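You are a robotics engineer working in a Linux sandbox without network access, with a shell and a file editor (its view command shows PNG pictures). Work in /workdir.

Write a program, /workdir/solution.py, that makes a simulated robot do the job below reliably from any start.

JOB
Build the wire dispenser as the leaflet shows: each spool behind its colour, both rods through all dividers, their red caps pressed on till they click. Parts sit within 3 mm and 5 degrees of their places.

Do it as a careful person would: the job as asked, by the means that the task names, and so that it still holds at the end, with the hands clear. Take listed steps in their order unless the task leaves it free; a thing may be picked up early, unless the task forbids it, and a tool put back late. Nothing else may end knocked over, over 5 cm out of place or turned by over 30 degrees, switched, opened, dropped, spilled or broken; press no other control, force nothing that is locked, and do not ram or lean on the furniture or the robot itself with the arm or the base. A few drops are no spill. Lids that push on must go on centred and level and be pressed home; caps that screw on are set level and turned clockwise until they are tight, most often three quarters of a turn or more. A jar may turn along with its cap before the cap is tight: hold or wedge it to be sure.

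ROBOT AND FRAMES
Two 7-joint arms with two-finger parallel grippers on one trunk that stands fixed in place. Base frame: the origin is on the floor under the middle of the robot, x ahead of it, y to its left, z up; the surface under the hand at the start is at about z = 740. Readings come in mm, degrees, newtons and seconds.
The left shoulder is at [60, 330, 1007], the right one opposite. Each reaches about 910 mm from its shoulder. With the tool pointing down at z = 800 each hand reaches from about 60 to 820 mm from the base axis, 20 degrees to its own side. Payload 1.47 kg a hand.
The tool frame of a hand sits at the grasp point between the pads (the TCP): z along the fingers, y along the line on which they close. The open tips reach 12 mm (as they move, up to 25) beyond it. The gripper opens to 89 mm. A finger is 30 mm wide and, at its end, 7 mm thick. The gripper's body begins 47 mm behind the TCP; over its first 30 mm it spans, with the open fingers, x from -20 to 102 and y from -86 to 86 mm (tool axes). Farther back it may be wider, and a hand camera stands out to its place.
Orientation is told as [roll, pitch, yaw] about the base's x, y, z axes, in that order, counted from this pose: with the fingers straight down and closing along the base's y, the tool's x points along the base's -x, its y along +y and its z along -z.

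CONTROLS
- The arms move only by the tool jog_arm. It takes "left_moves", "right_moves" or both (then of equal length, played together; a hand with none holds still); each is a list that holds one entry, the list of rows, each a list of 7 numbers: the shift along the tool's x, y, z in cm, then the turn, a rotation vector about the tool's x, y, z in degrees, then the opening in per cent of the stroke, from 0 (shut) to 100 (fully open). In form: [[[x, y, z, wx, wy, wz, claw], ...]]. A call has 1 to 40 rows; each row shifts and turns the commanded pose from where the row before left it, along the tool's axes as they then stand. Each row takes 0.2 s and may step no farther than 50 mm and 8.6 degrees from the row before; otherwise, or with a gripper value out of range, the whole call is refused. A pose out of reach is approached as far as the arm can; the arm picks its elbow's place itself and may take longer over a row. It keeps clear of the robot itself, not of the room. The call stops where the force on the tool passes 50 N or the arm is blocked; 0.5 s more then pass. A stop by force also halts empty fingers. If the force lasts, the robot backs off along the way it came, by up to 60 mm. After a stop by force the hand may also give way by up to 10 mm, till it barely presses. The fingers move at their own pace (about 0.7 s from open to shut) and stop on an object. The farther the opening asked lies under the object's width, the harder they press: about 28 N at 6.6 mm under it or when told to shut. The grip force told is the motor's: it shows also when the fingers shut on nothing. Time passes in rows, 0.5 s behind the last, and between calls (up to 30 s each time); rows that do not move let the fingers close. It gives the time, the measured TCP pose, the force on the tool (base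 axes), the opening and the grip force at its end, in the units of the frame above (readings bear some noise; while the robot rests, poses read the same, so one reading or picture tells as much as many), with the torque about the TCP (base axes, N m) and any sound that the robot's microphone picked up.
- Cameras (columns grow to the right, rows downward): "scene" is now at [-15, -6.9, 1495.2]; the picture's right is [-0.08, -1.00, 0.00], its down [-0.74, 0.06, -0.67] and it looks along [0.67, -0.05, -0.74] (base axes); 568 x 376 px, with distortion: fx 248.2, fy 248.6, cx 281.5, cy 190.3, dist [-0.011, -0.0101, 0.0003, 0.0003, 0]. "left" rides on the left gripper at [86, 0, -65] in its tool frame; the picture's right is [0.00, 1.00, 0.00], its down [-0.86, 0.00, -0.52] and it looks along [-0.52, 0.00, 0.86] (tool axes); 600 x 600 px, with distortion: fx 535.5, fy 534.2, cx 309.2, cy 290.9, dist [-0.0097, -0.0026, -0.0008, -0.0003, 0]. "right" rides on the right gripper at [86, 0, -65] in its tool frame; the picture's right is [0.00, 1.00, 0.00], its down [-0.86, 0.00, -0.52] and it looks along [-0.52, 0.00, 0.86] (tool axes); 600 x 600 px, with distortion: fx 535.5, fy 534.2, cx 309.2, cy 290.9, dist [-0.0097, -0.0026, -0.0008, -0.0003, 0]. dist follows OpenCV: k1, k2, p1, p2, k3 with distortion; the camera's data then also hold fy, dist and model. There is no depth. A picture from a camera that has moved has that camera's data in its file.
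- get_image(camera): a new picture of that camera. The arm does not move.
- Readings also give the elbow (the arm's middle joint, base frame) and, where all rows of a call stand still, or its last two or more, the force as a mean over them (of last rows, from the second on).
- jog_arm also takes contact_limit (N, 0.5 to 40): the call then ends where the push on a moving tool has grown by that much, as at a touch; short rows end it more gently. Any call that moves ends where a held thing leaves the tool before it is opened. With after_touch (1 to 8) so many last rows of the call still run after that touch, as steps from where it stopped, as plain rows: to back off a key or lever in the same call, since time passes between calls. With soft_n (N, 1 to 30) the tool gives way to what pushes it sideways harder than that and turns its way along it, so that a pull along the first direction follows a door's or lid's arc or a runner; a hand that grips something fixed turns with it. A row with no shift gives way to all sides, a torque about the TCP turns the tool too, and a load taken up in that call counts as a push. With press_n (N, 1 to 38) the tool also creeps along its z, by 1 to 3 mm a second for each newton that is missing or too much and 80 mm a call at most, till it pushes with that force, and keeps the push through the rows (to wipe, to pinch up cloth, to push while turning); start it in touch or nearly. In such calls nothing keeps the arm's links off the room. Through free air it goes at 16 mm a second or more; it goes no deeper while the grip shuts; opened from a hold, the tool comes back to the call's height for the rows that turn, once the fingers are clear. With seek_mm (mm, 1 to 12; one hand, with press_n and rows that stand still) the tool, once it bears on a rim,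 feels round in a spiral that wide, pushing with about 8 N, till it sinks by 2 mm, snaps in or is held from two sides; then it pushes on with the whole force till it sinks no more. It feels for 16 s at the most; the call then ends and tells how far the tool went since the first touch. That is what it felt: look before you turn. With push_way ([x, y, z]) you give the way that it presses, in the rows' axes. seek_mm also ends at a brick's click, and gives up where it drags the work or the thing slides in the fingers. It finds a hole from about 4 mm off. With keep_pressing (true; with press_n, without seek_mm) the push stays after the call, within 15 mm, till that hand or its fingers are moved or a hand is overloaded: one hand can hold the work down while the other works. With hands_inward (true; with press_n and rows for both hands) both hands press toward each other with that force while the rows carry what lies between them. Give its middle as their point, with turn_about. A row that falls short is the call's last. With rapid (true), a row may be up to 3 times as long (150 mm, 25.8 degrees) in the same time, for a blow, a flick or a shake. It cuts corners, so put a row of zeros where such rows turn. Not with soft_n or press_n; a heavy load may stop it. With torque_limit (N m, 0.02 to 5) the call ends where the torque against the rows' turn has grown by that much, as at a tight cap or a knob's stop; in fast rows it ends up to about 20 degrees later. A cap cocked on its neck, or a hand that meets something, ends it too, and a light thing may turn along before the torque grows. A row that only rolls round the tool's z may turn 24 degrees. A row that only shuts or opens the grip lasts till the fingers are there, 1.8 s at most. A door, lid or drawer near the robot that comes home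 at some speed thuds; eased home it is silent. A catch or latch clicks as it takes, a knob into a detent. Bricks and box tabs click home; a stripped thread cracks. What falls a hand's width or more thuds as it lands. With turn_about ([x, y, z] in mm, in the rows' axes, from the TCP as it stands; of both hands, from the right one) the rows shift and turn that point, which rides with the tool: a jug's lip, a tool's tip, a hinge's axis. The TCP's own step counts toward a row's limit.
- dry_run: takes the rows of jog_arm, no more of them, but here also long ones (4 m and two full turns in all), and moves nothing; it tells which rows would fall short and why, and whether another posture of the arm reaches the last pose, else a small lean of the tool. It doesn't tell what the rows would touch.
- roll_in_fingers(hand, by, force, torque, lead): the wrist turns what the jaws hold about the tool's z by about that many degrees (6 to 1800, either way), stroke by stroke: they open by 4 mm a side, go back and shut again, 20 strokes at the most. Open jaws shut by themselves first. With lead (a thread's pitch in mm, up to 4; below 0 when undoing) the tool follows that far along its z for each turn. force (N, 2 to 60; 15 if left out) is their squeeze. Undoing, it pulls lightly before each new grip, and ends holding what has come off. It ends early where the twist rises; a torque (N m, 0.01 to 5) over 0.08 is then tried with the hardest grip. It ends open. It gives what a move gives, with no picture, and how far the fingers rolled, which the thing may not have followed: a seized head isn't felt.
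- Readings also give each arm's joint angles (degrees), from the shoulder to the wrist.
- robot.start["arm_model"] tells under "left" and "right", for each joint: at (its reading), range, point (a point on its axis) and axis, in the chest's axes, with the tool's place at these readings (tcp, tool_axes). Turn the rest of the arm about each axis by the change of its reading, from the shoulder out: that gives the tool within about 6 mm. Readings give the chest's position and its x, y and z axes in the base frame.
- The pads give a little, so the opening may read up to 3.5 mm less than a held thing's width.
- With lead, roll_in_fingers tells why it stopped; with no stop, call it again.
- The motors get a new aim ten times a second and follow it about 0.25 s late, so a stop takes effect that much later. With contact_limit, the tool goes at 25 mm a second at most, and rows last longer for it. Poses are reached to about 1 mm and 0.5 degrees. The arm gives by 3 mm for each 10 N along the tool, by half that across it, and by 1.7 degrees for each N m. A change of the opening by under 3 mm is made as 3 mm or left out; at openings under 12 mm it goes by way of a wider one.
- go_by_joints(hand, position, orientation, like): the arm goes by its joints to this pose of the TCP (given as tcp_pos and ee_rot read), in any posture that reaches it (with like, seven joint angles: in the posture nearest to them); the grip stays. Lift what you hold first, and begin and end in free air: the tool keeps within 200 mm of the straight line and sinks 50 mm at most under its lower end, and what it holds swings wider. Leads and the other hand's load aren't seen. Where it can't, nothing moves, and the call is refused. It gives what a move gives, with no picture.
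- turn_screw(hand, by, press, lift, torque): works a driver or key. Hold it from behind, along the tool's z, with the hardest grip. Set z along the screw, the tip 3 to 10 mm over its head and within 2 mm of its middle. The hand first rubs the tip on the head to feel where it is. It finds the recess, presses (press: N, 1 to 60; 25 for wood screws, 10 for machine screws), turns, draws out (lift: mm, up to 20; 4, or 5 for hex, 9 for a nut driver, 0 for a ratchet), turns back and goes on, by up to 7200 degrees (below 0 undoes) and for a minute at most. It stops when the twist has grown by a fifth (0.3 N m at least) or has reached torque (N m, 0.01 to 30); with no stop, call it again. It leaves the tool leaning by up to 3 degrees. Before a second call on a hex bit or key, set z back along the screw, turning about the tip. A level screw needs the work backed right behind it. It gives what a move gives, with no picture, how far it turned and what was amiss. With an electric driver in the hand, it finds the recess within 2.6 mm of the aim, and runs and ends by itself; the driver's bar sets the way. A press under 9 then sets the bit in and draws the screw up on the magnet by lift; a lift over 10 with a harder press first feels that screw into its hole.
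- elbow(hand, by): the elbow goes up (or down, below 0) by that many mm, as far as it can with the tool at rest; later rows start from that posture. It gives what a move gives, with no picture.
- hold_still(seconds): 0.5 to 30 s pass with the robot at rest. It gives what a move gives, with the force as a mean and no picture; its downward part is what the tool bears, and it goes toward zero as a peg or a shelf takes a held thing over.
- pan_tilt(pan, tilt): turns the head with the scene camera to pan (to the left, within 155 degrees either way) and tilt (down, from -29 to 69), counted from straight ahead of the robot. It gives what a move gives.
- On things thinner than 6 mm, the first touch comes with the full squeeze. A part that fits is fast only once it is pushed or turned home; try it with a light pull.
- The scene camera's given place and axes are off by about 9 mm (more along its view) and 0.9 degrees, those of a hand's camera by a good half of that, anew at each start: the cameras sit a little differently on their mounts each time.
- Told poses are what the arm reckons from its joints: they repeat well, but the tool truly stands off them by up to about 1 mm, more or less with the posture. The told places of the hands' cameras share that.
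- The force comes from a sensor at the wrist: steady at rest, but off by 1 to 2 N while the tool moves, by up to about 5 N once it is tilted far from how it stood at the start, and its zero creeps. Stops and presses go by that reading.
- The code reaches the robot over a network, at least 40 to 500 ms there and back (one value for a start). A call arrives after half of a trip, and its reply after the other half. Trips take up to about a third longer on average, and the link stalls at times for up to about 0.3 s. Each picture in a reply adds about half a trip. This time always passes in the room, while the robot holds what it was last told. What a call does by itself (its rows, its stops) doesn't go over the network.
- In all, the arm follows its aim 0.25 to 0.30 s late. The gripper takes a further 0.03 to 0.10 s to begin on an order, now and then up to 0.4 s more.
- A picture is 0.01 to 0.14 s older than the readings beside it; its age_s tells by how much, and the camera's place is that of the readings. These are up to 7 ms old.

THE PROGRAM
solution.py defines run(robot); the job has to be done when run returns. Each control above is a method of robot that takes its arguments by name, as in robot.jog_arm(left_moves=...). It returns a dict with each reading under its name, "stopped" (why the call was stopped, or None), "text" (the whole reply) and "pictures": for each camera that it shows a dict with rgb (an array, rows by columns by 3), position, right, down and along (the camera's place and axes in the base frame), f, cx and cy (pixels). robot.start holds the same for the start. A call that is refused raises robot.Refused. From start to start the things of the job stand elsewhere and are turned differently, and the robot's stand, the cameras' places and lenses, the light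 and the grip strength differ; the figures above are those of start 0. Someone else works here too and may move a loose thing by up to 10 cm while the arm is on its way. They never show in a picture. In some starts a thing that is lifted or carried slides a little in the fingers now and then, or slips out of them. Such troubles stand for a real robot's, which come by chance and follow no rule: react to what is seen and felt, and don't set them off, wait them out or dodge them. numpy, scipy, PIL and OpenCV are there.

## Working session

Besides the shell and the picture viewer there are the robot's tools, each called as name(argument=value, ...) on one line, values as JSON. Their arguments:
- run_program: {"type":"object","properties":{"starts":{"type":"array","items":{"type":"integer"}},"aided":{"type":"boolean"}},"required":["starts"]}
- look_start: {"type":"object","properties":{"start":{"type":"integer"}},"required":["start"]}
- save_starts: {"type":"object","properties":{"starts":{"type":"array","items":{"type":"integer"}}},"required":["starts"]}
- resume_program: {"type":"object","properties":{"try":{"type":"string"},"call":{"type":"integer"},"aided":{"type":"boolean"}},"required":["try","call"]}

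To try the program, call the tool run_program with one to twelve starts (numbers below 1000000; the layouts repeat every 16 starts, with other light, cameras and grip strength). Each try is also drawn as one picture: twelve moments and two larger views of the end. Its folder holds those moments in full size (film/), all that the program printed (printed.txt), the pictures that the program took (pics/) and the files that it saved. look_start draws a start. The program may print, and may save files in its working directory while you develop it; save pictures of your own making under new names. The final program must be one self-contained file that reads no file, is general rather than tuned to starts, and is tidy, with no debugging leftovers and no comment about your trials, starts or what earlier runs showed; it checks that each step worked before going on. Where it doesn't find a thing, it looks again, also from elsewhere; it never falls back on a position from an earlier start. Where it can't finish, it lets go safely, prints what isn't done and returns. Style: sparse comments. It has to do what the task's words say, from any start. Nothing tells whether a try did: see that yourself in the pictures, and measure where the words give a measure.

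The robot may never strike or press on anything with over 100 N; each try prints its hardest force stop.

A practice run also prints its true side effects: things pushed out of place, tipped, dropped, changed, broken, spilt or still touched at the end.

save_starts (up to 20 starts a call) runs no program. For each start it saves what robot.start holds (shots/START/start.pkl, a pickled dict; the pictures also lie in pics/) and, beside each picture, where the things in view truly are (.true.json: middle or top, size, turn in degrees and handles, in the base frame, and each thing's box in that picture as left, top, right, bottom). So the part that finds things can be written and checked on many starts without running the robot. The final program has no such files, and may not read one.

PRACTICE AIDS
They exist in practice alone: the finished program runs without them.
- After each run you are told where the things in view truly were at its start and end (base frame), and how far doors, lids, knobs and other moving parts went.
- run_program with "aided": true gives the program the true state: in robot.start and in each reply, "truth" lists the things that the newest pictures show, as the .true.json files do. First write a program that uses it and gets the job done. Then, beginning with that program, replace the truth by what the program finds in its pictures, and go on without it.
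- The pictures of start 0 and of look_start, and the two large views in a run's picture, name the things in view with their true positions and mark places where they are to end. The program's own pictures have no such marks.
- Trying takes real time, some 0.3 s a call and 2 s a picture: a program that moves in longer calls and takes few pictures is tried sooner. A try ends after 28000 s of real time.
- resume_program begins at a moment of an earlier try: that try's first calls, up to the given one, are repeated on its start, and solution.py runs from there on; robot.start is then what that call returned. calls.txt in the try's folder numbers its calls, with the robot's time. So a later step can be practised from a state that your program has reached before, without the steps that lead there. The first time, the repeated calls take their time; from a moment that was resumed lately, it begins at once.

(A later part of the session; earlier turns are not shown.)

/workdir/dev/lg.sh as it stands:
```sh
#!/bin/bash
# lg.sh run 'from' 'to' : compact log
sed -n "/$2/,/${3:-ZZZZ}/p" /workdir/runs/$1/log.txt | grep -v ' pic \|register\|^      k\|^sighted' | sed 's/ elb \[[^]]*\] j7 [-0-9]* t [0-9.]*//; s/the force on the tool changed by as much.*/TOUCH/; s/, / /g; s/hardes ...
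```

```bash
                inward = arm.side * (2.5 if force < 38 else 1.2) + 0.6 * drift
                goals.append(shift(*(-inward * along)) @ arm.aim @ nudge(-0.7 * error))
            moved = rig.together(goals, 1.5)
            log('   press', [a.force for a in rig.arms], [offset(inv(e) @ a.pose) for a, e in zip(rig.arms, ends)], rig.clicks - clicks) #dbg
            if not moved:
                break
        self.clicked |= rig.clicks > clicks
        clear = [shift(*(5 * arm.side * along)) @ end for arm, end in zip(rig.arms, ends)]
        rig.together(clear, 4)
        rig.together([shift(z=50) @ pose for pose in clear], 12)

    def inspect(self):
        return self.seen_near_seat((0, 0, 0), ((10, 0),), (0, 4, 0),
                                   [(1, 1), (9, 1), (0, 1), (0, 1), (0, 1), (0, 1)], (1, 5, 0.7, 1, 0.01, 1))

    def seated(self, off):
        return self.clicked and abs(off[1]) < 1.8

    def mend(self, off):
        self.back_rod()
        self.press(max(off[1], 0))
        return False


def steps_for(bench):
    rods = [RodStep(bench, x) for x in (HOLE_X, -HOLE_X)]
    return [*(DividerStep(bench, slot) for slot in range(len(SLOTS))), *(SpoolStep(bench, bay) for bay in range(len(BAYS))),
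            *rods, *(CapStep(bench, rod) for rod in rods)]


def put_away(step):
    """Sets down whatever a hand holds."""
    for arm in step.bench.rig.arms:
        if arm.shape:
            step.withdraw()
            rescue = Rescue(step)
            rescue.look_for_room(step.bench.other(arm))
            rescue.set_down(arm, shift(z=-step.shape.lowest(np.eye(4))))


def recover(step, trouble, times):
    bench = step.bench
    if isinstance(trouble, Slipped):
        bench.let_go(trouble.arm)
    elif isinstance(trouble, BaseLost):
        bench.find_base()
    elif times > 1 or step.watcher.shape:
        put_away(step)
    elif step.arm.shape:
        step.withdraw()


def carry_out(step):
    counts, trouble = collections.Counter(), None
    for _ in range(16):
        try:
            if trouble:
                recover(step, trouble, counts[str(trouble)])
            trouble = None
            if step.advance():
                return
        except Trouble as latest:
            log('  !!', repr(latest)) #dbg
            print('TROUBLE', step.name, latest) #dbg
            trouble = latest
            counts[str(trouble)] += 1
            if counts[str(trouble)] > (5 if isinstance(trouble, Slipped) else 2):
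                break
    raise trouble or Trouble('it does not come to sit right')


def run(robot):
    bench, step = Bench(robot), None
    if restore(bench): bench.prepare = lambda: None #dbg
    try:
        bench.prepare()
        for step in steps_for(bench):
            if step.name in bench.placed: continue #dbg
            snapshot(bench, step.name) #dbg
            carry_out(step)
            bench.placed[step.name], bench.dropped_at = (step.shape, step.seat), None
    except Trouble as trouble:
        missing = [s.name for s in steps_for(bench) if s.name not in bench.placed] if step else ['the whole dispenser']
        print(f"Not done: {', '.join(missing)} ({trouble}).")
        if step:
            with contextlib.suppress(Trouble):
                put_away(step)
    for arm in bench.rig.arms:
        with contextlib.suppress(Trouble):
            bench.park(arm)
P
cat >> src/40_find.py <<'P'


def bore_shows(view, pose):
    """Whether the cap's end that faces the camera has a dark hole."""
    y = np.sign(apply(inv(pose), view.eye)[1]) * CAP_L / 2
    hole, ring = (np.median(view.colour_at(apply(pose, [(r * np.cos(a), y, r * np.sin(a)) for a in range(12)]))[:, 0])
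                  for r in (1.5, 5.5))
    log('  bore', round(hole / ring, 2)) #dbg
    return hole < 0.72 * ring
P
./build.sh; cd dev; cat > s4.py <<'P'
import sys, sold; sys.modules['sol']=sold
from hr import *
for n in (16,17,19,21,23,27):
    run=f'012_start{n}'; S=shots(run)
    for step,call,pics,l in events(run,'hover'):
        if 'cap' in step:
            st=state(run,call); x=np.array(re.findall(r'-?[\d.]+',l)[:6],float); print(n,'closed',end=''); bore_shows(sview(S,pics[-1],st),nudge(x))
    for step,call,pics,l in list(events(run,'held'))[-2:]:
        if 'cap' in step:
            st=state(run,call); x=np.array(re.findall(r'-?[\d.]+',l.split('at')[1])[:6],float); v=sview(S,pics[-2],st); reg(v,st); print(n,'mouth',end=''); bore_shows(v,nudge(x))
P
python3 s4.py
```

```text
16 closed  bore 0.97
16 closed  bore 1.03
16 mouth  bore 0.25
16 mouth  bore 0.32
17 closed  bore 0.97
17 closed  bore 0.97
17 mouth  bore 0.21
17 mouth  bore 0.26
19 closed  bore 0.99
19 closed  bore 0.99
19 mouth  bore 0.25
19 mouth  bore 0.39
21 closed  bore 1.02
21 closed  bore 1.01
21 mouth  bore 0.28
21 mouth  bore 0.37
23 closed  bore 0.99
23 closed  bore 0.96
23 mouth  bore 0.23
23 mouth  bore 0.28
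27 closed  bore 1.01
27 closed  bore 0.97
27 mouth  bore 0.15
27 mouth  bore 0.21
```

run_program(starts=[18,20,22,26])

```text
start 18: the program ran to its end; ended at 878 s after 587 calls; force stops 0; side effects: none; picture: runs/016_start18/film.png
truly, at the start (base frame, mm): plywood divider middle [698.0, 323.0, 787.0], turned -90.0 degrees; plywood divider middle [698.0, 286.0, 787.0], turned -90.0 degrees; plywood divider middle [698.0, 249.0, 787.0], turned -90.0 degrees; plywood divider middle [698.0, 212.0, 787.0], turned -90.0 degrees; plywood divider middle [698.0, 175.0, 787.0], turned -90.0 degrees; plywood divider middle [698.0, 138.0, 787.0], turned -90.0 degrees; red spool middle [699.0, -410.0, 771.0], turned -180.0 degrees; yellow spool middle [699.0, -260.0, 771.0], turned -180.0 degrees; green spool middle [699.0, -460.0, 771.0], turned -180.0 degrees; blue spool middle [699.0, -310.0, 771.0], turned -180.0 degrees; black spool middle [699.0, -360.0, 771.0], turned -180.0 degrees; locking rod middle [497.0, -355.0, 761.0], turned 0.0 degrees; locking rod middle [539.0, -355.0, 761.0], turned -180.0 degrees; rod cap middle [503.0, 200.0, 758.0], turned -173.0 degrees; rod cap middle [547.0, 200.0, 758.0], turned -173.0 degrees; dispenser base middle [588.0, -70.0, 751.0], turned -90.0 degrees
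truly, at the end (base frame, mm): plywood divider middle [588.0, -159.0, 789.0], turned -90.0 degrees; plywood divider middle [587.0, -125.0, 794.0], turned -90.0 degrees; plywood divider middle [588.0, -86.0, 789.0], turned -90.0 degrees; plywood divider middle [589.0, -52.0, 789.0], turned -90.0 degrees; plywood divider middle [588.0, -17.0, 789.0], turned -90.0 degrees; plywood divider middle [588.0, 18.0, 789.0], turned -90.0 degrees; red spool middle [589.0, 0.0, 792.0], turned 180.0 degrees; yellow spool middle [589.0, -34.0, 792.0], turned -179.0 degrees; green spool middle [589.0, -69.0, 792.0], turned 180.0 degrees; blue spool middle [588.0, -103.0, 792.0], turned 179.0 degrees; black spool middle [587.0, -142.0, 796.0], turned 162.0 degrees; locking rod middle [497.0, -355.0, 761.0], turned 0.0 degrees; locking rod middle [613.0, -204.0, 810.0], turned -144.0 degrees; rod cap middle [503.0, 200.0, 758.0], turned -173.0 degrees; rod cap middle [547.0, 200.0, 758.0], turned -173.0 degrees; dispenser base middle [588.0, -70.0, 751.0], turned -90.0 degrees
TROUBLE the rear rod the base is not where it was
TROUBLE the rear rod the base was not found
TROUBLE the rear rod the base is not where it was
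TROUBLE the rear rod the base was not found
TROUBLE the rear rod the base is not where it was
Not done: the rear rod, the front rod, the cap of the rear rod, the cap of the front rod (the base is not where it was).

start 20: the program ran to its end; ended at 1014 s after 618 calls; force stops 0; side effects: none; picture: runs/016_start20/film.png
truly, at the start (base frame, mm): plywood divider middle [698.0, 423.0, 787.0], turned -90.0 degrees; plywood divider middle [698.0, 386.0, 787.0], turned -90.0 degrees; plywood divider middle [698.0, 349.0, 787.0], turned -90.0 degrees; plywood divider middle [698.0, 312.0, 787.0], turned -90.0 degrees; plywood divider middle [698.0, 275.0, 787.0], turned -90.0 degrees; plywood divider middle [698.0, 238.0, 787.0], turned -90.0 degrees; red spool middle [699.0, -310.0, 771.0], turned -180.0 degrees; yellow spool middle [699.0, -160.0, 771.0], turned -180.0 degrees; green spool middle [699.0, -360.0, 771.0], turned -180.0 degrees; blue spool middle [699.0, -210.0, 771.0], turned -180.0 degrees; black spool middle [699.0, -260.0, 771.0], turned -180.0 degrees; locking rod middle [497.0, -255.0, 761.0], turned 0.0 degrees; locking rod middle [539.0, -255.0, 761.0], turned -180.0 degrees; rod cap middle [503.0, 300.0, 758.0], turned -173.0 degrees; rod cap middle [547.0, 300.0, 758.0], turned -173.0 degrees
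truly, at the end (base frame, mm): plywood divider middle [588.0, -57.0, 789.0], turned -90.0 degrees; plywood divider middle [588.0, -22.0, 789.0], turned -90.0 degrees; plywood divider middle [588.0, 12.0, 789.0], turned -90.0 degrees; plywood divider middle [588.0, 48.0, 789.0], turned -90.0 degrees; plywood divider middle [588.0, 83.0, 789.0], turned -90.0 degrees; plywood divider middle [588.0, 118.0, 789.0], turned -90.0 degrees; red spool middle [589.0, 101.0, 792.0], turned 180.0 degrees; yellow spool middle [589.0, 65.0, 792.0], turned 180.0 degrees; green spool middle [589.0, 30.0, 792.0], turned -180.0 degrees; blue spool middle [589.0, -5.0, 792.0], turned -180.0 degrees; black spool middle [589.0, -39.0, 792.0], turned -180.0 degrees; locking rod middle [565.0, 29.0, 818.0], turned 0.0 degrees; locking rod middle [611.0, 29.0, 818.0], turned 180.0 degrees; rod cap middle [565.0, 132.0, 818.0], turned 180.0 degrees; rod cap middle [611.0, 132.0, 818.0], turned 180.0 degrees; dispenser base middle [588.0, 30.0, 751.0], turned -90.0 degrees

start 22: the program ran to its end; ended at 1143 s after 633 calls; force stops 0; side effects: none; picture: runs/016_start22/film.png
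truly, at the start (base frame, mm): plywood divider middle [698.0, 423.0, 787.0], turned -90.0 degrees; plywood divider middle [698.0, 386.0, 787.0], turned -90.0 degrees; plywood divider middle [698.0, 349.0, 787.0], turned -90.0 degrees; plywood divider middle [698.0, 312.0, 787.0], turned -90.0 degrees; plywood divider middle [698.0, 275.0, 787.0], turned -90.0 degrees; plywood divider middle [698.0, 238.0, 787.0], turned -90.0 degrees; red spool middle [699.0, -310.0, 771.0], turned -180.0 degrees; yellow spool middle [699.0, -160.0, 771.0], turned -180.0 degrees; green spool middle [699.0, -360.0, 771.0], turned -180.0 degrees; blue spool middle [699.0, -210.0, 771.0], turned -180.0 degrees; black spool middle [699.0, -260.0, 771.0], turned -180.0 degrees; locking rod middle [497.0, -255.0, 761.0], turned 0.0 degrees; locking rod middle [539.0, -255.0, 761.0], turned -180.0 degrees; rod cap middle [503.0, 300.0, 758.0], turned -173.0 degrees; rod cap middle [547.0, 300.0, 758.0], turned -173.0 degrees; dispenser base middle [588.0, 30.0, 751.0], turned -90.0 degrees
truly, at the end (base frame, mm): plywood divider middle [588.0, -57.0, 789.0], turned -90.0 degrees; plywood divider middle [588.0, -22.0, 789.0], turned -90.0 degrees; plywood divider middle [588.0, 13.0, 789.0], turned -90.0 degrees; plywood divider middle [588.0, 48.0, 789.0], turned -90.0 degrees; plywood divider middle [588.0, 83.0, 789.0], turned -90.0 degrees; plywood divider middle [588.0, 118.0, 789.0], turned -90.0 degrees; red spool middle [589.0, 100.0, 792.0], turned -180.0 degrees; yellow spool middle [589.0, 65.0, 792.0], turned 180.0 degrees; green spool middle [589.0, 30.0, 792.0], turned 180.0 degrees; blue spool middle [589.0, -5.0, 792.0], turned 180.0 degrees; black spool middle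 [589.0, -39.0, 792.0], turned 180.0 degrees; locking rod middle [564.0, 29.0, 818.0], turned 0.0 degrees; locking rod middle [611.0, 29.0, 818.0], turned 180.0 degrees; rod cap middle [564.0, 132.0, 818.0], turned 180.0 degrees; rod cap middle [611.0, 132.0, 818.0], turned 180.0 degrees; dispenser base middle [588.0, 30.0, 751.0], turned -90.0 degrees

start 26: the program ran to its end; ended at 710 s after 486 calls; force stops 0; side effects: none; picture: runs/016_start26/film.png
truly, at the start (base frame, mm): plywood divider middle [698.0, 323.0, 787.0], turned -90.0 degrees; plywood divider middle [698.0, 286.0, 787.0], turned -90.0 degrees; plywood divider middle [698.0, 249.0, 787.0], turned -90.0 degrees; plywood divider middle [698.0, 212.0, 787.0], turned -90.0 degrees; plywood divider middle [698.0, 175.0, 787.0], turned -90.0 degrees; plywood divider middle [698.0, 138.0, 787.0], turned -90.0 degrees; red spool middle [699.0, -410.0, 771.0], turned -180.0 degrees; yellow spool middle [699.0, -260.0, 771.0], turned -180.0 degrees; green spool middle [699.0, -460.0, 771.0], turned -180.0 degrees; blue spool middle [699.0, -310.0, 771.0], turned -180.0 degrees; black spool middle [699.0, -360.0, 771.0], turned -180.0 degrees; locking rod middle [497.0, -355.0, 761.0], turned 0.0 degrees; locking rod middle [539.0, -355.0, 761.0], turned -180.0 degrees; rod cap middle [503.0, 200.0, 758.0], turned -173.0 degrees; rod cap middle [547.0, 200.0, 758.0], turned -173.0 degrees; dispenser base middle [588.0, -70.0, 751.0], turned -90.0 degrees
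truly, at the end (base frame, mm): plywood divider middle [588.0, -157.0, 789.0], turned -90.0 degrees; plywood divider middle [588.0, -122.0, 789.0], turned -90.0 degrees; plywood divider middle [588.0, -87.0, 789.0], turned -90.0 degrees; plywood divider middle [589.0, -52.0, 789.0], turned -90.0 degrees; plywood divider middle [588.0, -17.0, 789.0], turned -90.0 degrees; plywood divider middle [588.0, 17.0, 789.0], turned -90.0 degrees; red spool middle [588.0, 0.0, 792.0], turned 179.0 degrees; yellow spool middle [589.0, -35.0, 792.0], turned 180.0 degrees; green spool middle [589.0, -69.0, 792.0], turned 180.0 degrees; blue spool middle [589.0, -104.0, 792.0], turned 179.0 degrees; black spool middle [699.0, -360.0, 771.0], turned -180.0 degrees; locking rod middle [497.0, -355.0, 761.0], turned 0.0 degrees; locking rod middle [539.0, -355.0, 761.0], turned -180.0 degrees; rod cap middle [503.0, 200.0, 758.0], turned -173.0 degrees; rod cap middle [547.0, 200.0, 758.0], turned -173.0 degrees; dispenser base middle [588.0, -70.0, 751.0], turned -90.0 degrees
TROUBLE divider 1 a part slipped out of the left hand
TROUBLE divider 5 a part slipped out of the left hand
TROUBLE the black spool the right hand did not get where it was sent
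TROUBLE the black spool the right hand did not get where it was sent
TROUBLE the black spool the right hand did not get where it was sent
Not done: the black spool, the rear rod, the front rod, the cap of the rear rod, the cap of the front rod (the right hand did not get where it was sent).
```

```bash
cd /workdir && dev/lg.sh 016_start18 '== the rear rod' | head -50; echo ......; dev/lg.sh 016_start26 '== the black' | head -40; grep register runs/016_start18/log.txt | tail -12
```

```text
== the rear rod call 447
  #448 r [478.9 -360.2 1059.5] [0.0 31.1 -179.8] F [0.7 0.5 0.8] op 88.8 0.0 
  #450 r [481.8 -357.1 961.6] [-14.7 25.4 125.4] F [0.7 0.3 0.4] op 88.8 0.0 
  #451 r [483.4 -354.5 872.1] [-26.8 20.8 80.0] F [0.7 0.7 0.6] op 88.8 0.0 
  near [ 541.52 -445.05  756.84    1.     -0.      0.41] 0.63
  #453 r [541.5 -376.0 821.1] [0.0 -1.1 90.3] F [0.6 0.4 0.6] op 16.8 0.1 
  hover [ 539.66 -444.07  760.52   -0.01    0.     -0.01] [0.57 0.77]
  #455 r [539.3 -374.0 816.4] [0.2 -0.1 90.3] F [1.0 0.1 0.3] op 16.8 0.1 
  #456 r [539.9 -373.8 777.9] [0.1 -0.1 90.3] F [0.0 0.5 0.5] op 16.8 0.1 
  #457 r [539.9 -373.8 777.9] [0.1 -0.1 89.8] F [0.5 0.3 0.7] op 5.7 26.6 
  #458 r [540.5 -373.9 795.8] [0.1 -0.1 89.8] F [0.5 0.4 0.1] op 5.7 27.0 
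  #459 r [539.6 -375.1 879.6] [0.2 -0.1 89.7] F [0.6 0.7 0.2] op 5.7 26.9 
  #460 r [611.4 -319.0 879.8] [-0.1 0.0 89.9] F [0.5 0.2 0.4] op 5.7 26.8 
  #461 l [583.0 16.6 983.0] [8.3 -7.2 -139.3] F [-0.6 -0.3 0.2] op 88.8 0.1 
  #462 l [636.6 -87.6 966.0] [12.2 -16.6 -123.1] F [-0.4 -0.3 0.2] op 88.8 0.0 
  #464 r [611.6 -320.0 835.3] [0.0 0.0 89.9] F [0.5 0.0 -0.1] op 5.7 26.1 
  #465 r [611.3 -305.9 835.1] [0.0 0.0 89.9] F [0.9 0.3 -0.1] op 5.7 27.2 
  #467 l [572.6 -109.3 971.9] [2.7 -14.4 -70.2] F [-0.3 -0.1 0.5] op 88.8 0.0 
  elbow left 9 -> -22 4 [ 50.  31. -16.  79.  16.  58. 141.]
  #468 l [573.0 -109.6 971.7] [2.6 -14.5 -70.2] F [-0.7 -0.1 0.1] op 88.8 0.1 
  #469 l [573.1 -109.2 972.4] [2.5 -14.5 -70.2] F [-0.3 -0.2 0.4] op 88.8 0.1 
  #470 l [554.2 -115.9 973.4] [0.0 -14.1 -55.1] F [-0.5 -0.2 0.4] op 88.8 0.0 
   held [-0.06 -2.28 -1.3   0.46  0.01 -0.34] at [  22.92 -308.5    54.88    0.36   -0.09   -0.1 ] [(0.88) (0.73)]
  #472 l [588.3 56.4 980.5] [0.1 -14.1 -90.0] F [-0.3 -0.4 0.4] op 88.8 0.1 
  #473 r [611.1 -289.7 835.9] [0.0 0.0 89.9] F [0.9 -0.2 0.0] op 5.7 27.1 
   entry [  -0.23 -199.9    -0.82]
  #474 r [611.8 -279.8 836.4] [0.0 0.3 89.9] F [0.5 0.4 0.3] op 5.7 26.6 stopped in row 10 (right hand): TOUCH
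   ended [   0.45 -190.1     0.06]
  #475 r [611.4 -303.3 835.7] [0.0 0.5 89.8] F [0.8 0.5 0.0] op 5.7 26.6 
  #476 l [554.5 -115.4 973.6] [-0.1 -14.1 -55.1] F [-0.5 -0.3 0.1] op 88.8 0.1 
  #478 l [620.1 -95.2 968.1] [9.7 -16.0 -108.4] F [-0.5 -0.4 0.5] op 88.8 0.1 
  #479 l [638.7 -88.5 966.3] [12.4 -16.2 -123.2] F [-0.8 -0.1 0.1] op 88.8 0.0 
   held [ 0.6   6.8   0.41 -0.03 -0.    0.23] at [  22.58 -298.73   56.49   -0.07   -0.09   -0.26] [(0.7) (0.81)]
  #481 l [587.6 56.1 981.0] [0.3 -14.0 -89.8] F [-0.7 -0.3 0.2] op 88.8 0.1 
  #482 r [612.2 -296.7 835.2] [0.0 0.4 89.9] F [0.3 0.4 0.0] op 5.7 26.2 
   entry [   0.41 -199.93   -0.61]
  #483 r [611.8 -282.4 835.7] [0.0 0.3 89.9] F [0.7 0.3 0.4] op 5.7 26.7 
  #484 r [612.2 -279.6 836.1] [0.0 0.3 90.0] F [-0.2 0.6 0.7] op 5.7 27.1 stopped in row 3 (right hand): TOUCH
   ended [   0.56 -182.8     0.17]
  #485 r [612.2 -310.8 836.3] [0.0 0.5 89.8] F [0.5 0.7 0.2] op 5.7 27.0 
  #486 l [637.8 -89.1 966.3] [12.2 -16.6 -123.1] F [-0.8 -0.4 0.5] op 88.8 0.2 
  #488 l [573.1 -109.9 971.3] [3.0 -14.6 -69.8] F [-0.9 -0.1 0.4] op 88.8 0.0 
  #489 l [554.1 -115.4 973.3] [0.0 -14.3 -54.6] F [-0.5 -0.2 -0.1] op 88.8 0.1 
   held [-1.55  7.49 -0.27  0.18  0.   -0.4 ] at [  22.89 -298.99   56.5     0.11   -0.09   -0.35] [(0.77) (0.64)]
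  #491 l [588.5 56.2 980.6] [-0.1 -14.0 -90.2] F [-0.9 -0.1 0.1] op 88.8 0.0 
  #492 r [613.7 -304.2 835.2] [0.0 0.4 89.9] F [0.7 0.6 -0.4] op 5.7 26.7 
   entry [   1.78 -200.39   -0.9 ]
  #493 r [613.4 -288.8 834.9] [0.0 0.4 90.3] F [0.7 0.4 0.0] op 5.7 27.5 
  #494 r [613.0 -278.8 835.9] [0.0 0.4 90.4] F [0.1 0.7 0.1] op 5.7 26.5 stopped in row 6 (right hand): TOUCH
   ended [   1.51 -175.     -0.2 ]
......
== the black spool call 370
  elbow right 185 -> 11 7 [ -23.   -1.   53.  140. -106.   22.  127.]
  #371 r [509.3 -105.1 900.3] [-0.2 51.0 -179.9] F [1.1 -0.9 -1.9] op 88.9 0.0 
  #372 r [509.3 -105.1 900.3] [-0.2 51.0 -179.9] F [1.2 -1.1 -1.9] op 88.9 0.0 
  #373 r [509.2 -105.3 900.5] [-0.2 51.0 -180.0] F [0.9 -0.8 -1.9] op 88.9 0.0 
  #374 r [613.8 -258.8 910.3] [0.0 35.7 -132.5] F [1.0 -0.3 0.7] op 88.9 0.1 
  elbow right 157 -> 19 5 [  -7.   30.   -3.   93. -134.  -45.   93.]
  #375 r [614.0 -259.0 910.2] [-0.2 36.1 -132.9] F [0.7 -0.1 0.5] op 88.9 0.0 
  #376 r [614.0 -258.7 910.0] [-0.3 36.0 -132.8] F [0.6 -0.3 0.3] op 88.9 0.0 
  #377 r [657.8 -322.1 914.0] [0.2 29.5 -113.1] F [0.9 -0.5 1.1] op 88.9 0.0 right hand out of reach approached as far as the arm can: row 3 (row 3: the arm is stretched; short by 4.0 mm and 1.0 degre
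  ! the right hand did not get where it was sent
  #378 r [619.9 -351.5 1027.4] [0.0 30.8 -165.1] F [0.7 -0.1 -0.7] op 88.9 0.0 
  #379 r [608.6 -360.9 1059.3] [0.0 31.1 -179.5] F [0.2 -0.3 -1.7] op 88.9 0.0 
  #381 r [678.7 -359.5 916.5] [-0.2 23.0 -179.8] F [0.8 -0.5 -1.5] op 88.9 0.1 
  near [ 698.72 -360.12  768.79   -0.16   -0.      0.03] 0.96
  elbow right 54 -> 34 4 [   1.   44.  -10.   60. -169.  -54.  170.]
  #383 r [678.7 -360.5 917.2] [-0.3 23.1 -179.8] F [0.3 -0.5 -1.3] op 88.9 0.0 
  #384 r [678.5 -360.7 916.8] [-0.2 23.0 -179.8] F [0.2 -0.5 -1.3] op 88.9 0.0 
  #385 r [686.3 -359.6 889.2] [0.3 15.6 180.0] F [0.4 -0.1 -0.7] op 36.1 0.0 right hand out of reach approached as far as the arm can: row 2 (row 2: the arm is stretched; short by 15.0 mm and 4.0 degr
  ! the right hand did not get where it was sent
  elbow right 23 -> 12 1 [   7.   67.  -49.   31. -132.  -75.  163.]
  #386 r [686.4 -359.6 889.3] [0.3 15.6 -180.0] F [0.5 0.1 -1.1] op 36.1 0.0 
  #387 r [620.8 -265.5 1058.9] [0.0 30.9 180.0] F [0.3 -0.4 -1.5] op 88.5 0.0 
  elbow right 17 -> 4 2 [  39.   27.  -49.   74. -155.  -57.  171.]
  #389 r [621.0 -266.2 1059.6] [-0.1 31.0 179.9] F [0.5 -0.4 -1.7] op 88.5 0.1 
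  #390 r [678.4 -360.9 916.9] [0.0 23.1 -179.7] F [0.5 -0.4 -1.5] op 88.5 0.0 
  near [ 698.72 -360.17  768.58   -0.52   -0.      0.01] 0.96
  elbow right 34 -> 35 2 [  23.   56.  -64.   65. -118.  -65.  144.]
  #392 r [686.3 -360.0 888.9] [0.3 15.5 -179.9] F [0.1 -0.2 -1.1] op 36.5 0.0 right hand out of reach approached as far as the arm can: row 2 (row 2: the arm is stretched; short by 15.0 mm and 4.0 deg
  ! the right hand did not get where it was sent
  elbow right 2 -> -15 1 [   4.   68.  -43.   27. -138.  -76.  166.]
  #393 r [686.3 -360.0 889.4] [0.3 15.4 -180.0] F [0.1 -0.2 -0.9] op 36.5 0.1 
  #394 r [620.3 -461.1 1058.5] [0.1 31.1 -179.9] F [0.0 -0.6 -1.6] op 88.9 0.0 
  elbow right 6 -> -8 2 [   3.   28.  -34.   70. -148.  -60.  146.]
  #396 r [620.8 -460.6 1058.9] [0.1 31.1 -179.9] F [0.3 -0.4 -1.8] op 88.9 0.0 
  #397 r [677.6 -358.4 915.4] [0.1 22.8 175.4] F [0.4 -0.4 -1.4] op 88.9 0.2 
  near [ 698.95 -360.19  768.5    -0.39    0.      0.15] 0.96
  elbow right 57 -> 33 1 [  19.   50.  -47.   63. -137.  -58.  159.]
  #399 r [678.2 -359.0 915.2] [0.1 22.8 175.4] F [0.3 -0.2 -1.3] op 88.9 0.2 
  #400 r [686.2 -358.7 888.5] [0.2 15.9 177.7] F [0.3 0.0 -1.0] op 36.1 0.0 right hand out of reach approached as far as the arm can: row 2 (row 2: the arm is stretched; short by 15.0 mm and 4.0 degre
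   register [ 0.51  0.51  0.91  0.02 -0.   -0.15] 0.87
   register [-0.19  0.26  1.29  0.   -0.03 -0.03] 0.74
   register [-0.2  -0.68  0.49 -0.2   0.13  0.32] 0.77
   register [-0.16  0.39  0.31 -0.12  0.07  0.02] 0.76
   register [ 0.32  0.18  1.46  0.02 -0.05 -0.33] 0.74
   register [ 0.2   0.1   1.16  0.04 -0.04 -0.01] 0.73
   register [-0.32 -0.46  0.47 -0.09  0.02  0.36] 0.75
   register [-0.47 -0.08 -0.26 -0.15  0.16 -0.21] 0.74
   register [ 0.45  0.38  1.36  0.02  0.05 -0.2 ] 0.66
   register [-1.07  2.91 -0.12 -0.07 -0.04  0.25] 0.45
   register [-0.81  2.47  0.28 -0.1  -0.01  0.24] 0.45
   register [-0.87  2.17  0.36 -0.18  0.05  0.27] 0.45
```

View /workdir/runs/016_start18/film.png

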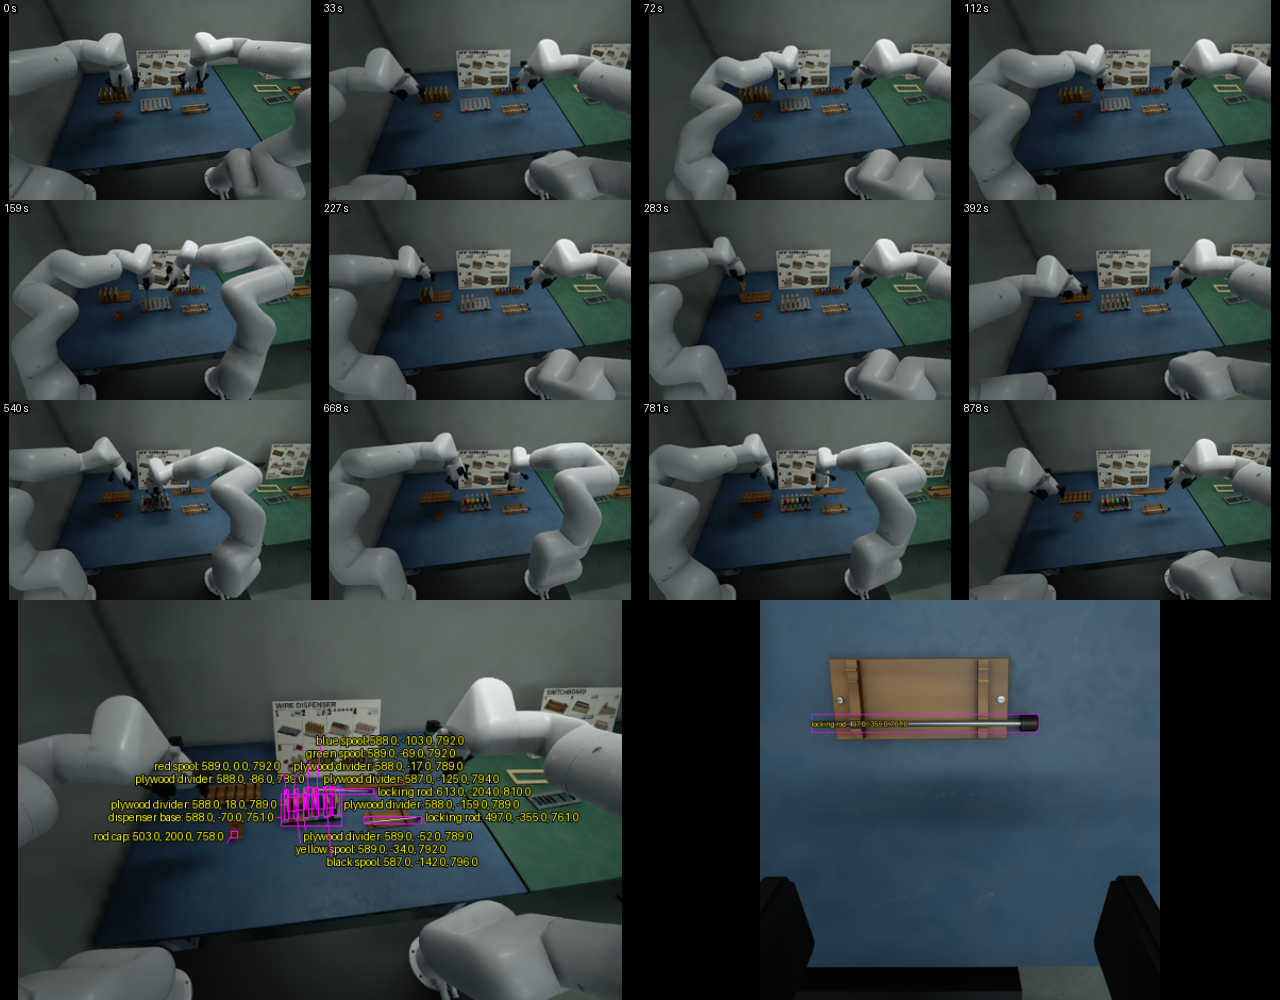

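```bash
cd /workdir && wc -l src/*.py && cat src/10_geom.py src/50_arm.py
```

```text
  127 src/10_geom.py
  198 src/20_shapes.py
  187 src/30_view.py
  282 src/40_find.py
   69 src/45_stray.py
  245 src/50_arm.py
  171 src/60_bench.py
  189 src/65_rescue.py
  500 src/70_job.py
 1968 total
"""Builds the wire dispenser: dividers, spools, rods, caps. Lengths in mm, angles in degrees."""
import collections
import contextlib
import itertools

import cv2
import numpy as np
from scipy.optimize import least_squares, linear_sum_assignment
from scipy.spatial.transform import Rotation

TABLE_Z = 740.0
BASE_H = 22.0
SLOT_DEPTH = 14.0
PITCH = 35.0
SLOTS = [(2.5 - i) * PITCH for i in range(6)]
BAYS = [(2 - i) * PITCH for i in range(5)]
DIVIDER_H = 82.0
TOP = DIVIDER_H - SLOT_DEPTH
HOLE_X, HOLE_Z = 23.0, TOP - 11.0
AXLE_Z = TOP - 38.0
OUTER = SLOTS[0] + 4.0
SHAFT, HEAD = 197.0, 15.0
CAP_L, BORE = 17.0, 11.5
END_PLAY = 0.8
STROKE = 88.8
ELBOW_OUT = {'left': 350.0, 'right': 500.0}
HUES = {'red': 0.0, 'yellow': 46.0, 'green': 150.0, 'blue': 216.0}
COLOURS = [*HUES, 'black']


class Trouble(Exception):
    pass


class BaseLost(Trouble):
    pass


class OutOfReach(Trouble):
    pass


class Slipped(Trouble):
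    def __init__(self, arm):
        super().__init__(f'a part slipped out of the {arm.name} hand')
        self.arm = arm


# ---------------------------------------------------------------- poses (4 x 4)

def frame(p=(0, 0, 0), R=np.eye(3)):
    T = np.eye(4)
    T[:3, :3], T[:3, 3] = R, p
    return T


def shift(x=0.0, y=0.0, z=0.0):
    return frame((x, y, z))


def turn(x=0.0, y=0.0, z=0.0):
    return frame(R=Rotation.from_rotvec([x, y, z], degrees=True).as_matrix())


def nudge(v):
    return shift(*v[:3]) @ turn(*v[3:6])


def jolted(pose, offsets):
    """The pose nudged by each of many offsets."""
    out = np.tile(np.eye(4), (len(offsets), 1, 1))
    out[:, :3, 3], out[:, :3, :3] = offsets[:, :3], Rotation.from_rotvec(offsets[:, 3:], degrees=True).as_matrix()
    return pose @ out


def offset(T):
    return np.r_[T[:3, 3], Rotation.from_matrix(T[:3, :3]).as_rotvec(degrees=True)]


def inv(T):
    return frame(-T[:3, :3].T @ T[:3, 3], T[:3, :3].T)


def apply(T, P):
    return np.asarray(P, float) @ T[:3, :3].T + T[:3, 3]


def heading(T):
    return np.degrees(np.arctan2(T[1, 0] - T[0, 1], T[0, 0] + T[1, 1]))


def level(T):
    return shift(*T[:3, 3]) @ turn(z=heading(T))


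def wrap(angle, period=360.0):
    return (angle + period / 2) % period - period / 2


def unit(v):
    return v / np.maximum(np.linalg.norm(v, axis=-1, keepdims=True), 1e-9)


def apart(A, B):
    return np.linalg.norm(A[:3, 3] - B[:3, 3])


DOWN = frame(R=np.diag([-1.0, 1.0, -1.0]))


def tool(yaw, lean=0.0):
    """Fingers down at this yaw, then swung toward the camera's side by lean."""
    return turn(z=yaw) @ DOWN @ turn(y=lean)


def tip_reach(opening):
    return 25.0 - 13.0 * (opening / STROKE) ** 2.6


def pinch(point, yaw, lean, opening):
    """The tool pose that puts the fingertips at this point."""
    return shift(*point) @ tool(yaw, lean) @ shift(z=-tip_reach(opening))


def off_vertical(axis):
    return np.degrees(np.arccos(np.clip(axis[2], -1, 1)))



# ---------------------------------------------------------------- arms

class Chain:
    """An arm's kinematics. The robot follows a path with the least joint motion, and so does this."""

    def __init__(self, model, chest):
        self.zero, self.range = np.array(model['at']), np.array(model['range'])
        self.points, self.axes = apply(chest, model['point']), unit(np.array(model['axis'])) @ chest[:3, :3].T
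        self.home = chest @ frame(model['tcp'], np.array(model['tool_axes']).T)

    def forward(self, joints):
        turns = Rotation.from_rotvec(self.axes * (joints - self.zero)[:, None], degrees=True).as_matrix()
        T, points, axes = np.eye(4), [], []
        for point, axis, R in zip(self.points, self.axes, turns):
            points.append(apply(T, point))
            axes.append(T[:3, :3] @ axis)
            T = T @ frame(point - R @ point, R)
        pose = T @ self.home
        jacobian = np.vstack([np.radians(np.cross(axes, pose[:3, 3] - points)).T, np.transpose(axes)])
        return pose, points[3], jacobian

    def toward(self, joints, goal):
        for _ in range(3):
            pose, _, jacobian = self.forward(joints)
            error = np.r_[goal[:3, 3] - pose[:3, 3], offset(goal @ inv(pose))[3:]]
            joints = joints + np.clip(np.linalg.pinv(jacobian) @ error, -25, 25)
        return joints

    def swivel(self, joints, way):
        """Postures with the same tool pose, in small steps of the elbow one way round."""
        pose, last, out = self.forward(joints)[0], None, []
        for _ in range(12):
            spare = np.linalg.svd(self.forward(joints)[2])[2][-1]
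            last = spare * (way if last is None else np.sign(spare @ last))
            joints = self.toward(joints + 12 * last, pose)
            out.append(joints)
        return out


class Arm:
    def __init__(self, rig, name):
        self.rig, self.name = rig, name
        self.side = 1 if name == 'left' else -1
        self.chain = Chain(rig.last['arm_model'][name], frame(rig.last['chest position'], np.transpose(rig.last['chest axes'])))
        self.claw = 0.0 if self.read('grip_force') > 10 else min(self.opening, STROKE)
        self.mount, self.gains = np.eye(4), np.ones(3)
        self.shape = self.held = self.width = None
        self.take_aim(self.pose)

    def read(self, what):
        return self.rig.last[f'{self.name}_{what}']

    @property
    def pose(self):
        R = Rotation.from_euler('xyz', self.read('ee_rot'), degrees=True).as_matrix()
        return frame(self.read('tcp_pos'), R) @ DOWN

    @property
    def joints(self):
        return np.array(self.read('joint angles'), float)

    @property
    def opening(self):
        return self.read('opening')

    @property
    def force(self):
        return np.array(self.read('ft_force'), float)

    @property
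    def load(self):
        return self.pose @ self.held

    def take_aim(self, pose):
        # The yaw is kept unwrapped, on the side of the wrist's end stop where the wrist now is.
        guess = self.easy_yaw(pose) + self.side * self.joints[6]
        self.aim, self.yaw = pose, guess + wrap(heading(pose @ DOWN) - guess)

    def easy_yaw(self, pose):
        """The yaw that leaves the wrist half way between its stops."""
        x, y, _ = apply(pose, (0, 0, -247)) - self.chain.points[0]
        return 180 + np.degrees(np.arctan2(y, max(x, 100)))

    def reaches(self, pose, slack=0.0):
        axis = pose[:3, 2]
        way = pose[:3, 3] - 247 * axis - self.chain.points[0]
        wrist = way - 76 * unit(way - axis * (way @ axis))
        return np.linalg.norm(wrist) < 636 - slack

    def path(self, goals, step):
        """Poses along straight legs through the goals, and the yaw at the end."""
        poses, yaw0 = [self.aim], self.yaw
        for goal in goals:
            start, yaw1 = poses[-1], yaw0 + wrap(heading(goal @ DOWN) - yaw0)
            if abs(yaw1 - yaw0) > 30:
                yaw1 = self.easy_yaw(goal) + wrap(yaw1 - self.easy_yaw(goal))
            tilt0, tilt1 = (offset(turn(z=-yaw) @ T @ DOWN)[3:] for yaw, T in ((yaw0, start), (yaw1, goal)))
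            angle = np.hypot(yaw1 - yaw0, np.linalg.norm(tilt1 - tilt0))
            count = int(max(apart(start, goal) / step, angle / min(8.0, max(2.0, step / 5.2)))) + 1
            poses += [shift(*(start[:3, 3] * (1 - t) + goal[:3, 3] * t)) @ turn(z=yaw0 * (1 - t) + yaw1 * t)
                      @ turn(*(tilt0 * (1 - t) + tilt1 * t)) @ DOWN for t in np.arange(1, count + 1) / count]
            yaw0 = yaw1
        return poses, yaw0

    def rows(self, path):
        moves = [offset(inv(a) @ b) for a, b in zip(path, path[1:])]
        return [[*map(float, m[:3] / 10), *map(float, m[3:]), float(self.claw / STROKE * 100)] for m in moves]

    def move(self, *goals, opening=None, step=42.0, touch=None, rest=2):
        """Straight legs through the goals. Returns whether the hand got there without a stop."""
        if opening is not None:
            self.claw = opening
        path, self.yaw = self.path(goals, step)
        path += path[-1:] * rest
        rows, limit = self.rows(path), {'contact_limit': touch} if touch else {}
        for first in range(0, len(rows), 40):
            reply = self.rig.call('jog_arm', **{f'{self.name}_moves': [rows[first:first + 40]]}, **limit)
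            stopped = reply['stopped'] or 'out of reach' in reply['text']
            if stopped:
                self.resume(path[first:first + 41], "row's line" in reply['text'])
            self.rig.check_grips()
            if stopped:
                return False
        self.aim = path[-1]
        if goals and np.linalg.norm(self.force) < 3.5:
            if apart(self.aim, self.pose) > 3:
                log('  SHORT', offset(inv(self.aim) @ self.pose)) #dbg
                self.take_aim(self.pose)
                return False
            self.aim = self.aim @ nudge(0.25 * bool(rest) * offset(inv(self.aim) @ self.pose))
        return True

    def resume(self, path, on_line):
        here = self.pose
        nearest = min(range(1, len(path)), key=lambda i: apart(path[i], here) + apart(path[i - 1], here)
                      - apart(path[i], path[i - 1]) + np.linalg.norm(offset(inv(path[i]) @ here)[3:]))
        a, b = path[nearest - 1], path[nearest]
        if on_line and apart(a, b) > 0.01:
            way = unit(b[:3, 3] - a[:3, 3])
            here = frame(a[:3, 3] + way * (way @ (here[:3, 3] - a[:3, 3])), b[:3, :3])
        self.take_aim(here)

    def go(self, *goals, **options):
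        if self.move(*goals, **options):
            return
        if self.rig.last['stopped'] or apart(self.aim, goals[-1]) > 8 or not self.move(goals[-1], **options):
            raise Trouble(f'the {self.name} hand did not get where it was sent')

    def grip(self, opening):
        self.move(opening=opening, rest=3)

    def strain(self, joints, path):
        """How far the elbow would stray, or a joint near its stop, along this path; below 0 is fine."""
        worst = -np.inf
        for pose in path:
            joints = self.chain.toward(joints, pose)
            room = np.minimum(joints - self.chain.range[:, 0], self.chain.range[:, 1] - joints)
            worst = max(worst, self.side * self.chain.forward(joints)[1][1] - ELBOW_OUT[self.name],
                        abs(joints[2]) - 45, -joints[1] - 50, 4 * (8 - room.min()))
        return worst

    def mind_elbow(self, path):
        """Swings the elbow first, if this path would carry it toward the wall or a joint's stop."""
        now = self.strain(self.joints, path)
        if now <= 0:
            return
        swings = [postures[:n + 1] for postures in (self.chain.swivel(self.joints, way) for way in (1, -1))
                  for n in range(len(postures))]
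        best, swing = min(((self.strain(s[-1], path) + len(s), s) for s in swings), key=lambda s: s[0])
        log('  elbow', self.name, round(now), '->', round(best), len(swing), swing[-1].round()) #dbg
        if best > now - 3:
            return
        angles = Rotation.from_matrix((self.aim @ DOWN)[:3, :3]).as_euler('xyz', degrees=True)
        for like in swing[::-3][::-1]:
            try:
                self.rig.call('go_by_joints', hand=self.name, position=self.aim[:3, 3].tolist(),
                              orientation=angles.tolist(), like=like.tolist())
            except Trouble:
                log('  refused') #dbg
                break
        self.take_aim(self.pose)

    def travel(self, goal, clear_z=0.0, opening=None):
        """Up to clear_z, across, and down to the goal."""
        up, over = self.aim.copy(), goal.copy()
        up[2, 3], over[2, 3] = max(up[2, 3], clear_z), max(over[2, 3], clear_z)
        if apart(up, self.aim) > 1:
            self.go(up, rest=0)
        across = self.path([over], 40)[0][1:]
        legs = [across[first:first + 7] for first in range(0, len(across), 7)]
        if apart(over, goal) > 1:
            legs[-1].append(goal)
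        for leg in legs:
            self.mind_elbow(leg)
            self.go(*leg, opening=opening, rest=2 * (leg is legs[-1]))

    def look(self):
        picture = self.rig.robot.get_image(camera=self.name)['pictures'][self.name]
        solids = [s for arm in self.rig.arms for s in hand_solid(arm.pose, arm.opening)]
        return View(picture, self.mount, self.gains, solids)

    def viewpoint(self, target, distance, yaw=180.0, slant=0.0, roll=0.0):
        """A tool pose whose camera looks at target; slant 0 is straight down, more looks past the fingers."""
        eye = np.array([86.0, 0, -65]) + distance * np.array([-0.517, 0, 0.856])
        way = unit((np.asarray(target) - self.chain.points[0]) * (1, 1, 0))
        for swing in range(0, 45, 4):
            R = turn(*(swing * np.cross(way, (0, 0, 1)))) @ turn(z=yaw) @ turn(x=roll) @ tool(0, 31 - slant)
            pose = shift(*(np.asarray(target) - R[:3, :3] @ eye)) @ R
            if self.reaches(pose, 10):
                return pose
        raise OutOfReach(f'the {self.name} hand cannot reach a place to look from')


class Rig:
    def __init__(self, robot):
        self.robot, self.last, self.clicks = robot, robot.start, 0
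        self.arms = [Arm(self, 'left'), Arm(self, 'right')]

    def call(self, name, **arguments):
        try:
            self.last = getattr(self.robot, name)(**arguments)
        except self.robot.Refused as refusal:
            raise Trouble(f'{name} was refused') from refusal
        self.clicks += any(word in str(self.last.get('heard')) for word in ('click', 'snap'))
        return self.last

    def check_grips(self):
        for arm in self.arms:
            if arm.shape and arm.opening < arm.width - 2.5:
                raise Slipped(arm)

    def together(self, goals, step, rest=2):
        """Moves both hands in one call. Returns whether it ran without a stop."""
        count = int(max(apart(arm.aim, goal) for arm, goal in zip(self.arms, goals)) / step) + 1
        moves = {}
        for arm, goal in zip(self.arms, goals):
            way = offset(inv(arm.aim) @ goal)
            path = [arm.aim @ nudge(way * min(n / count, 1)) for n in range(count + rest + 1)]
            moves[f'{arm.name}_moves'] = [arm.rows(path)]
        stopped = self.call('jog_arm', **moves)['stopped']
        for arm, goal in zip(self.arms, goals):
            arm.take_aim(arm.pose if stopped else goal)
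        return not stopped
```

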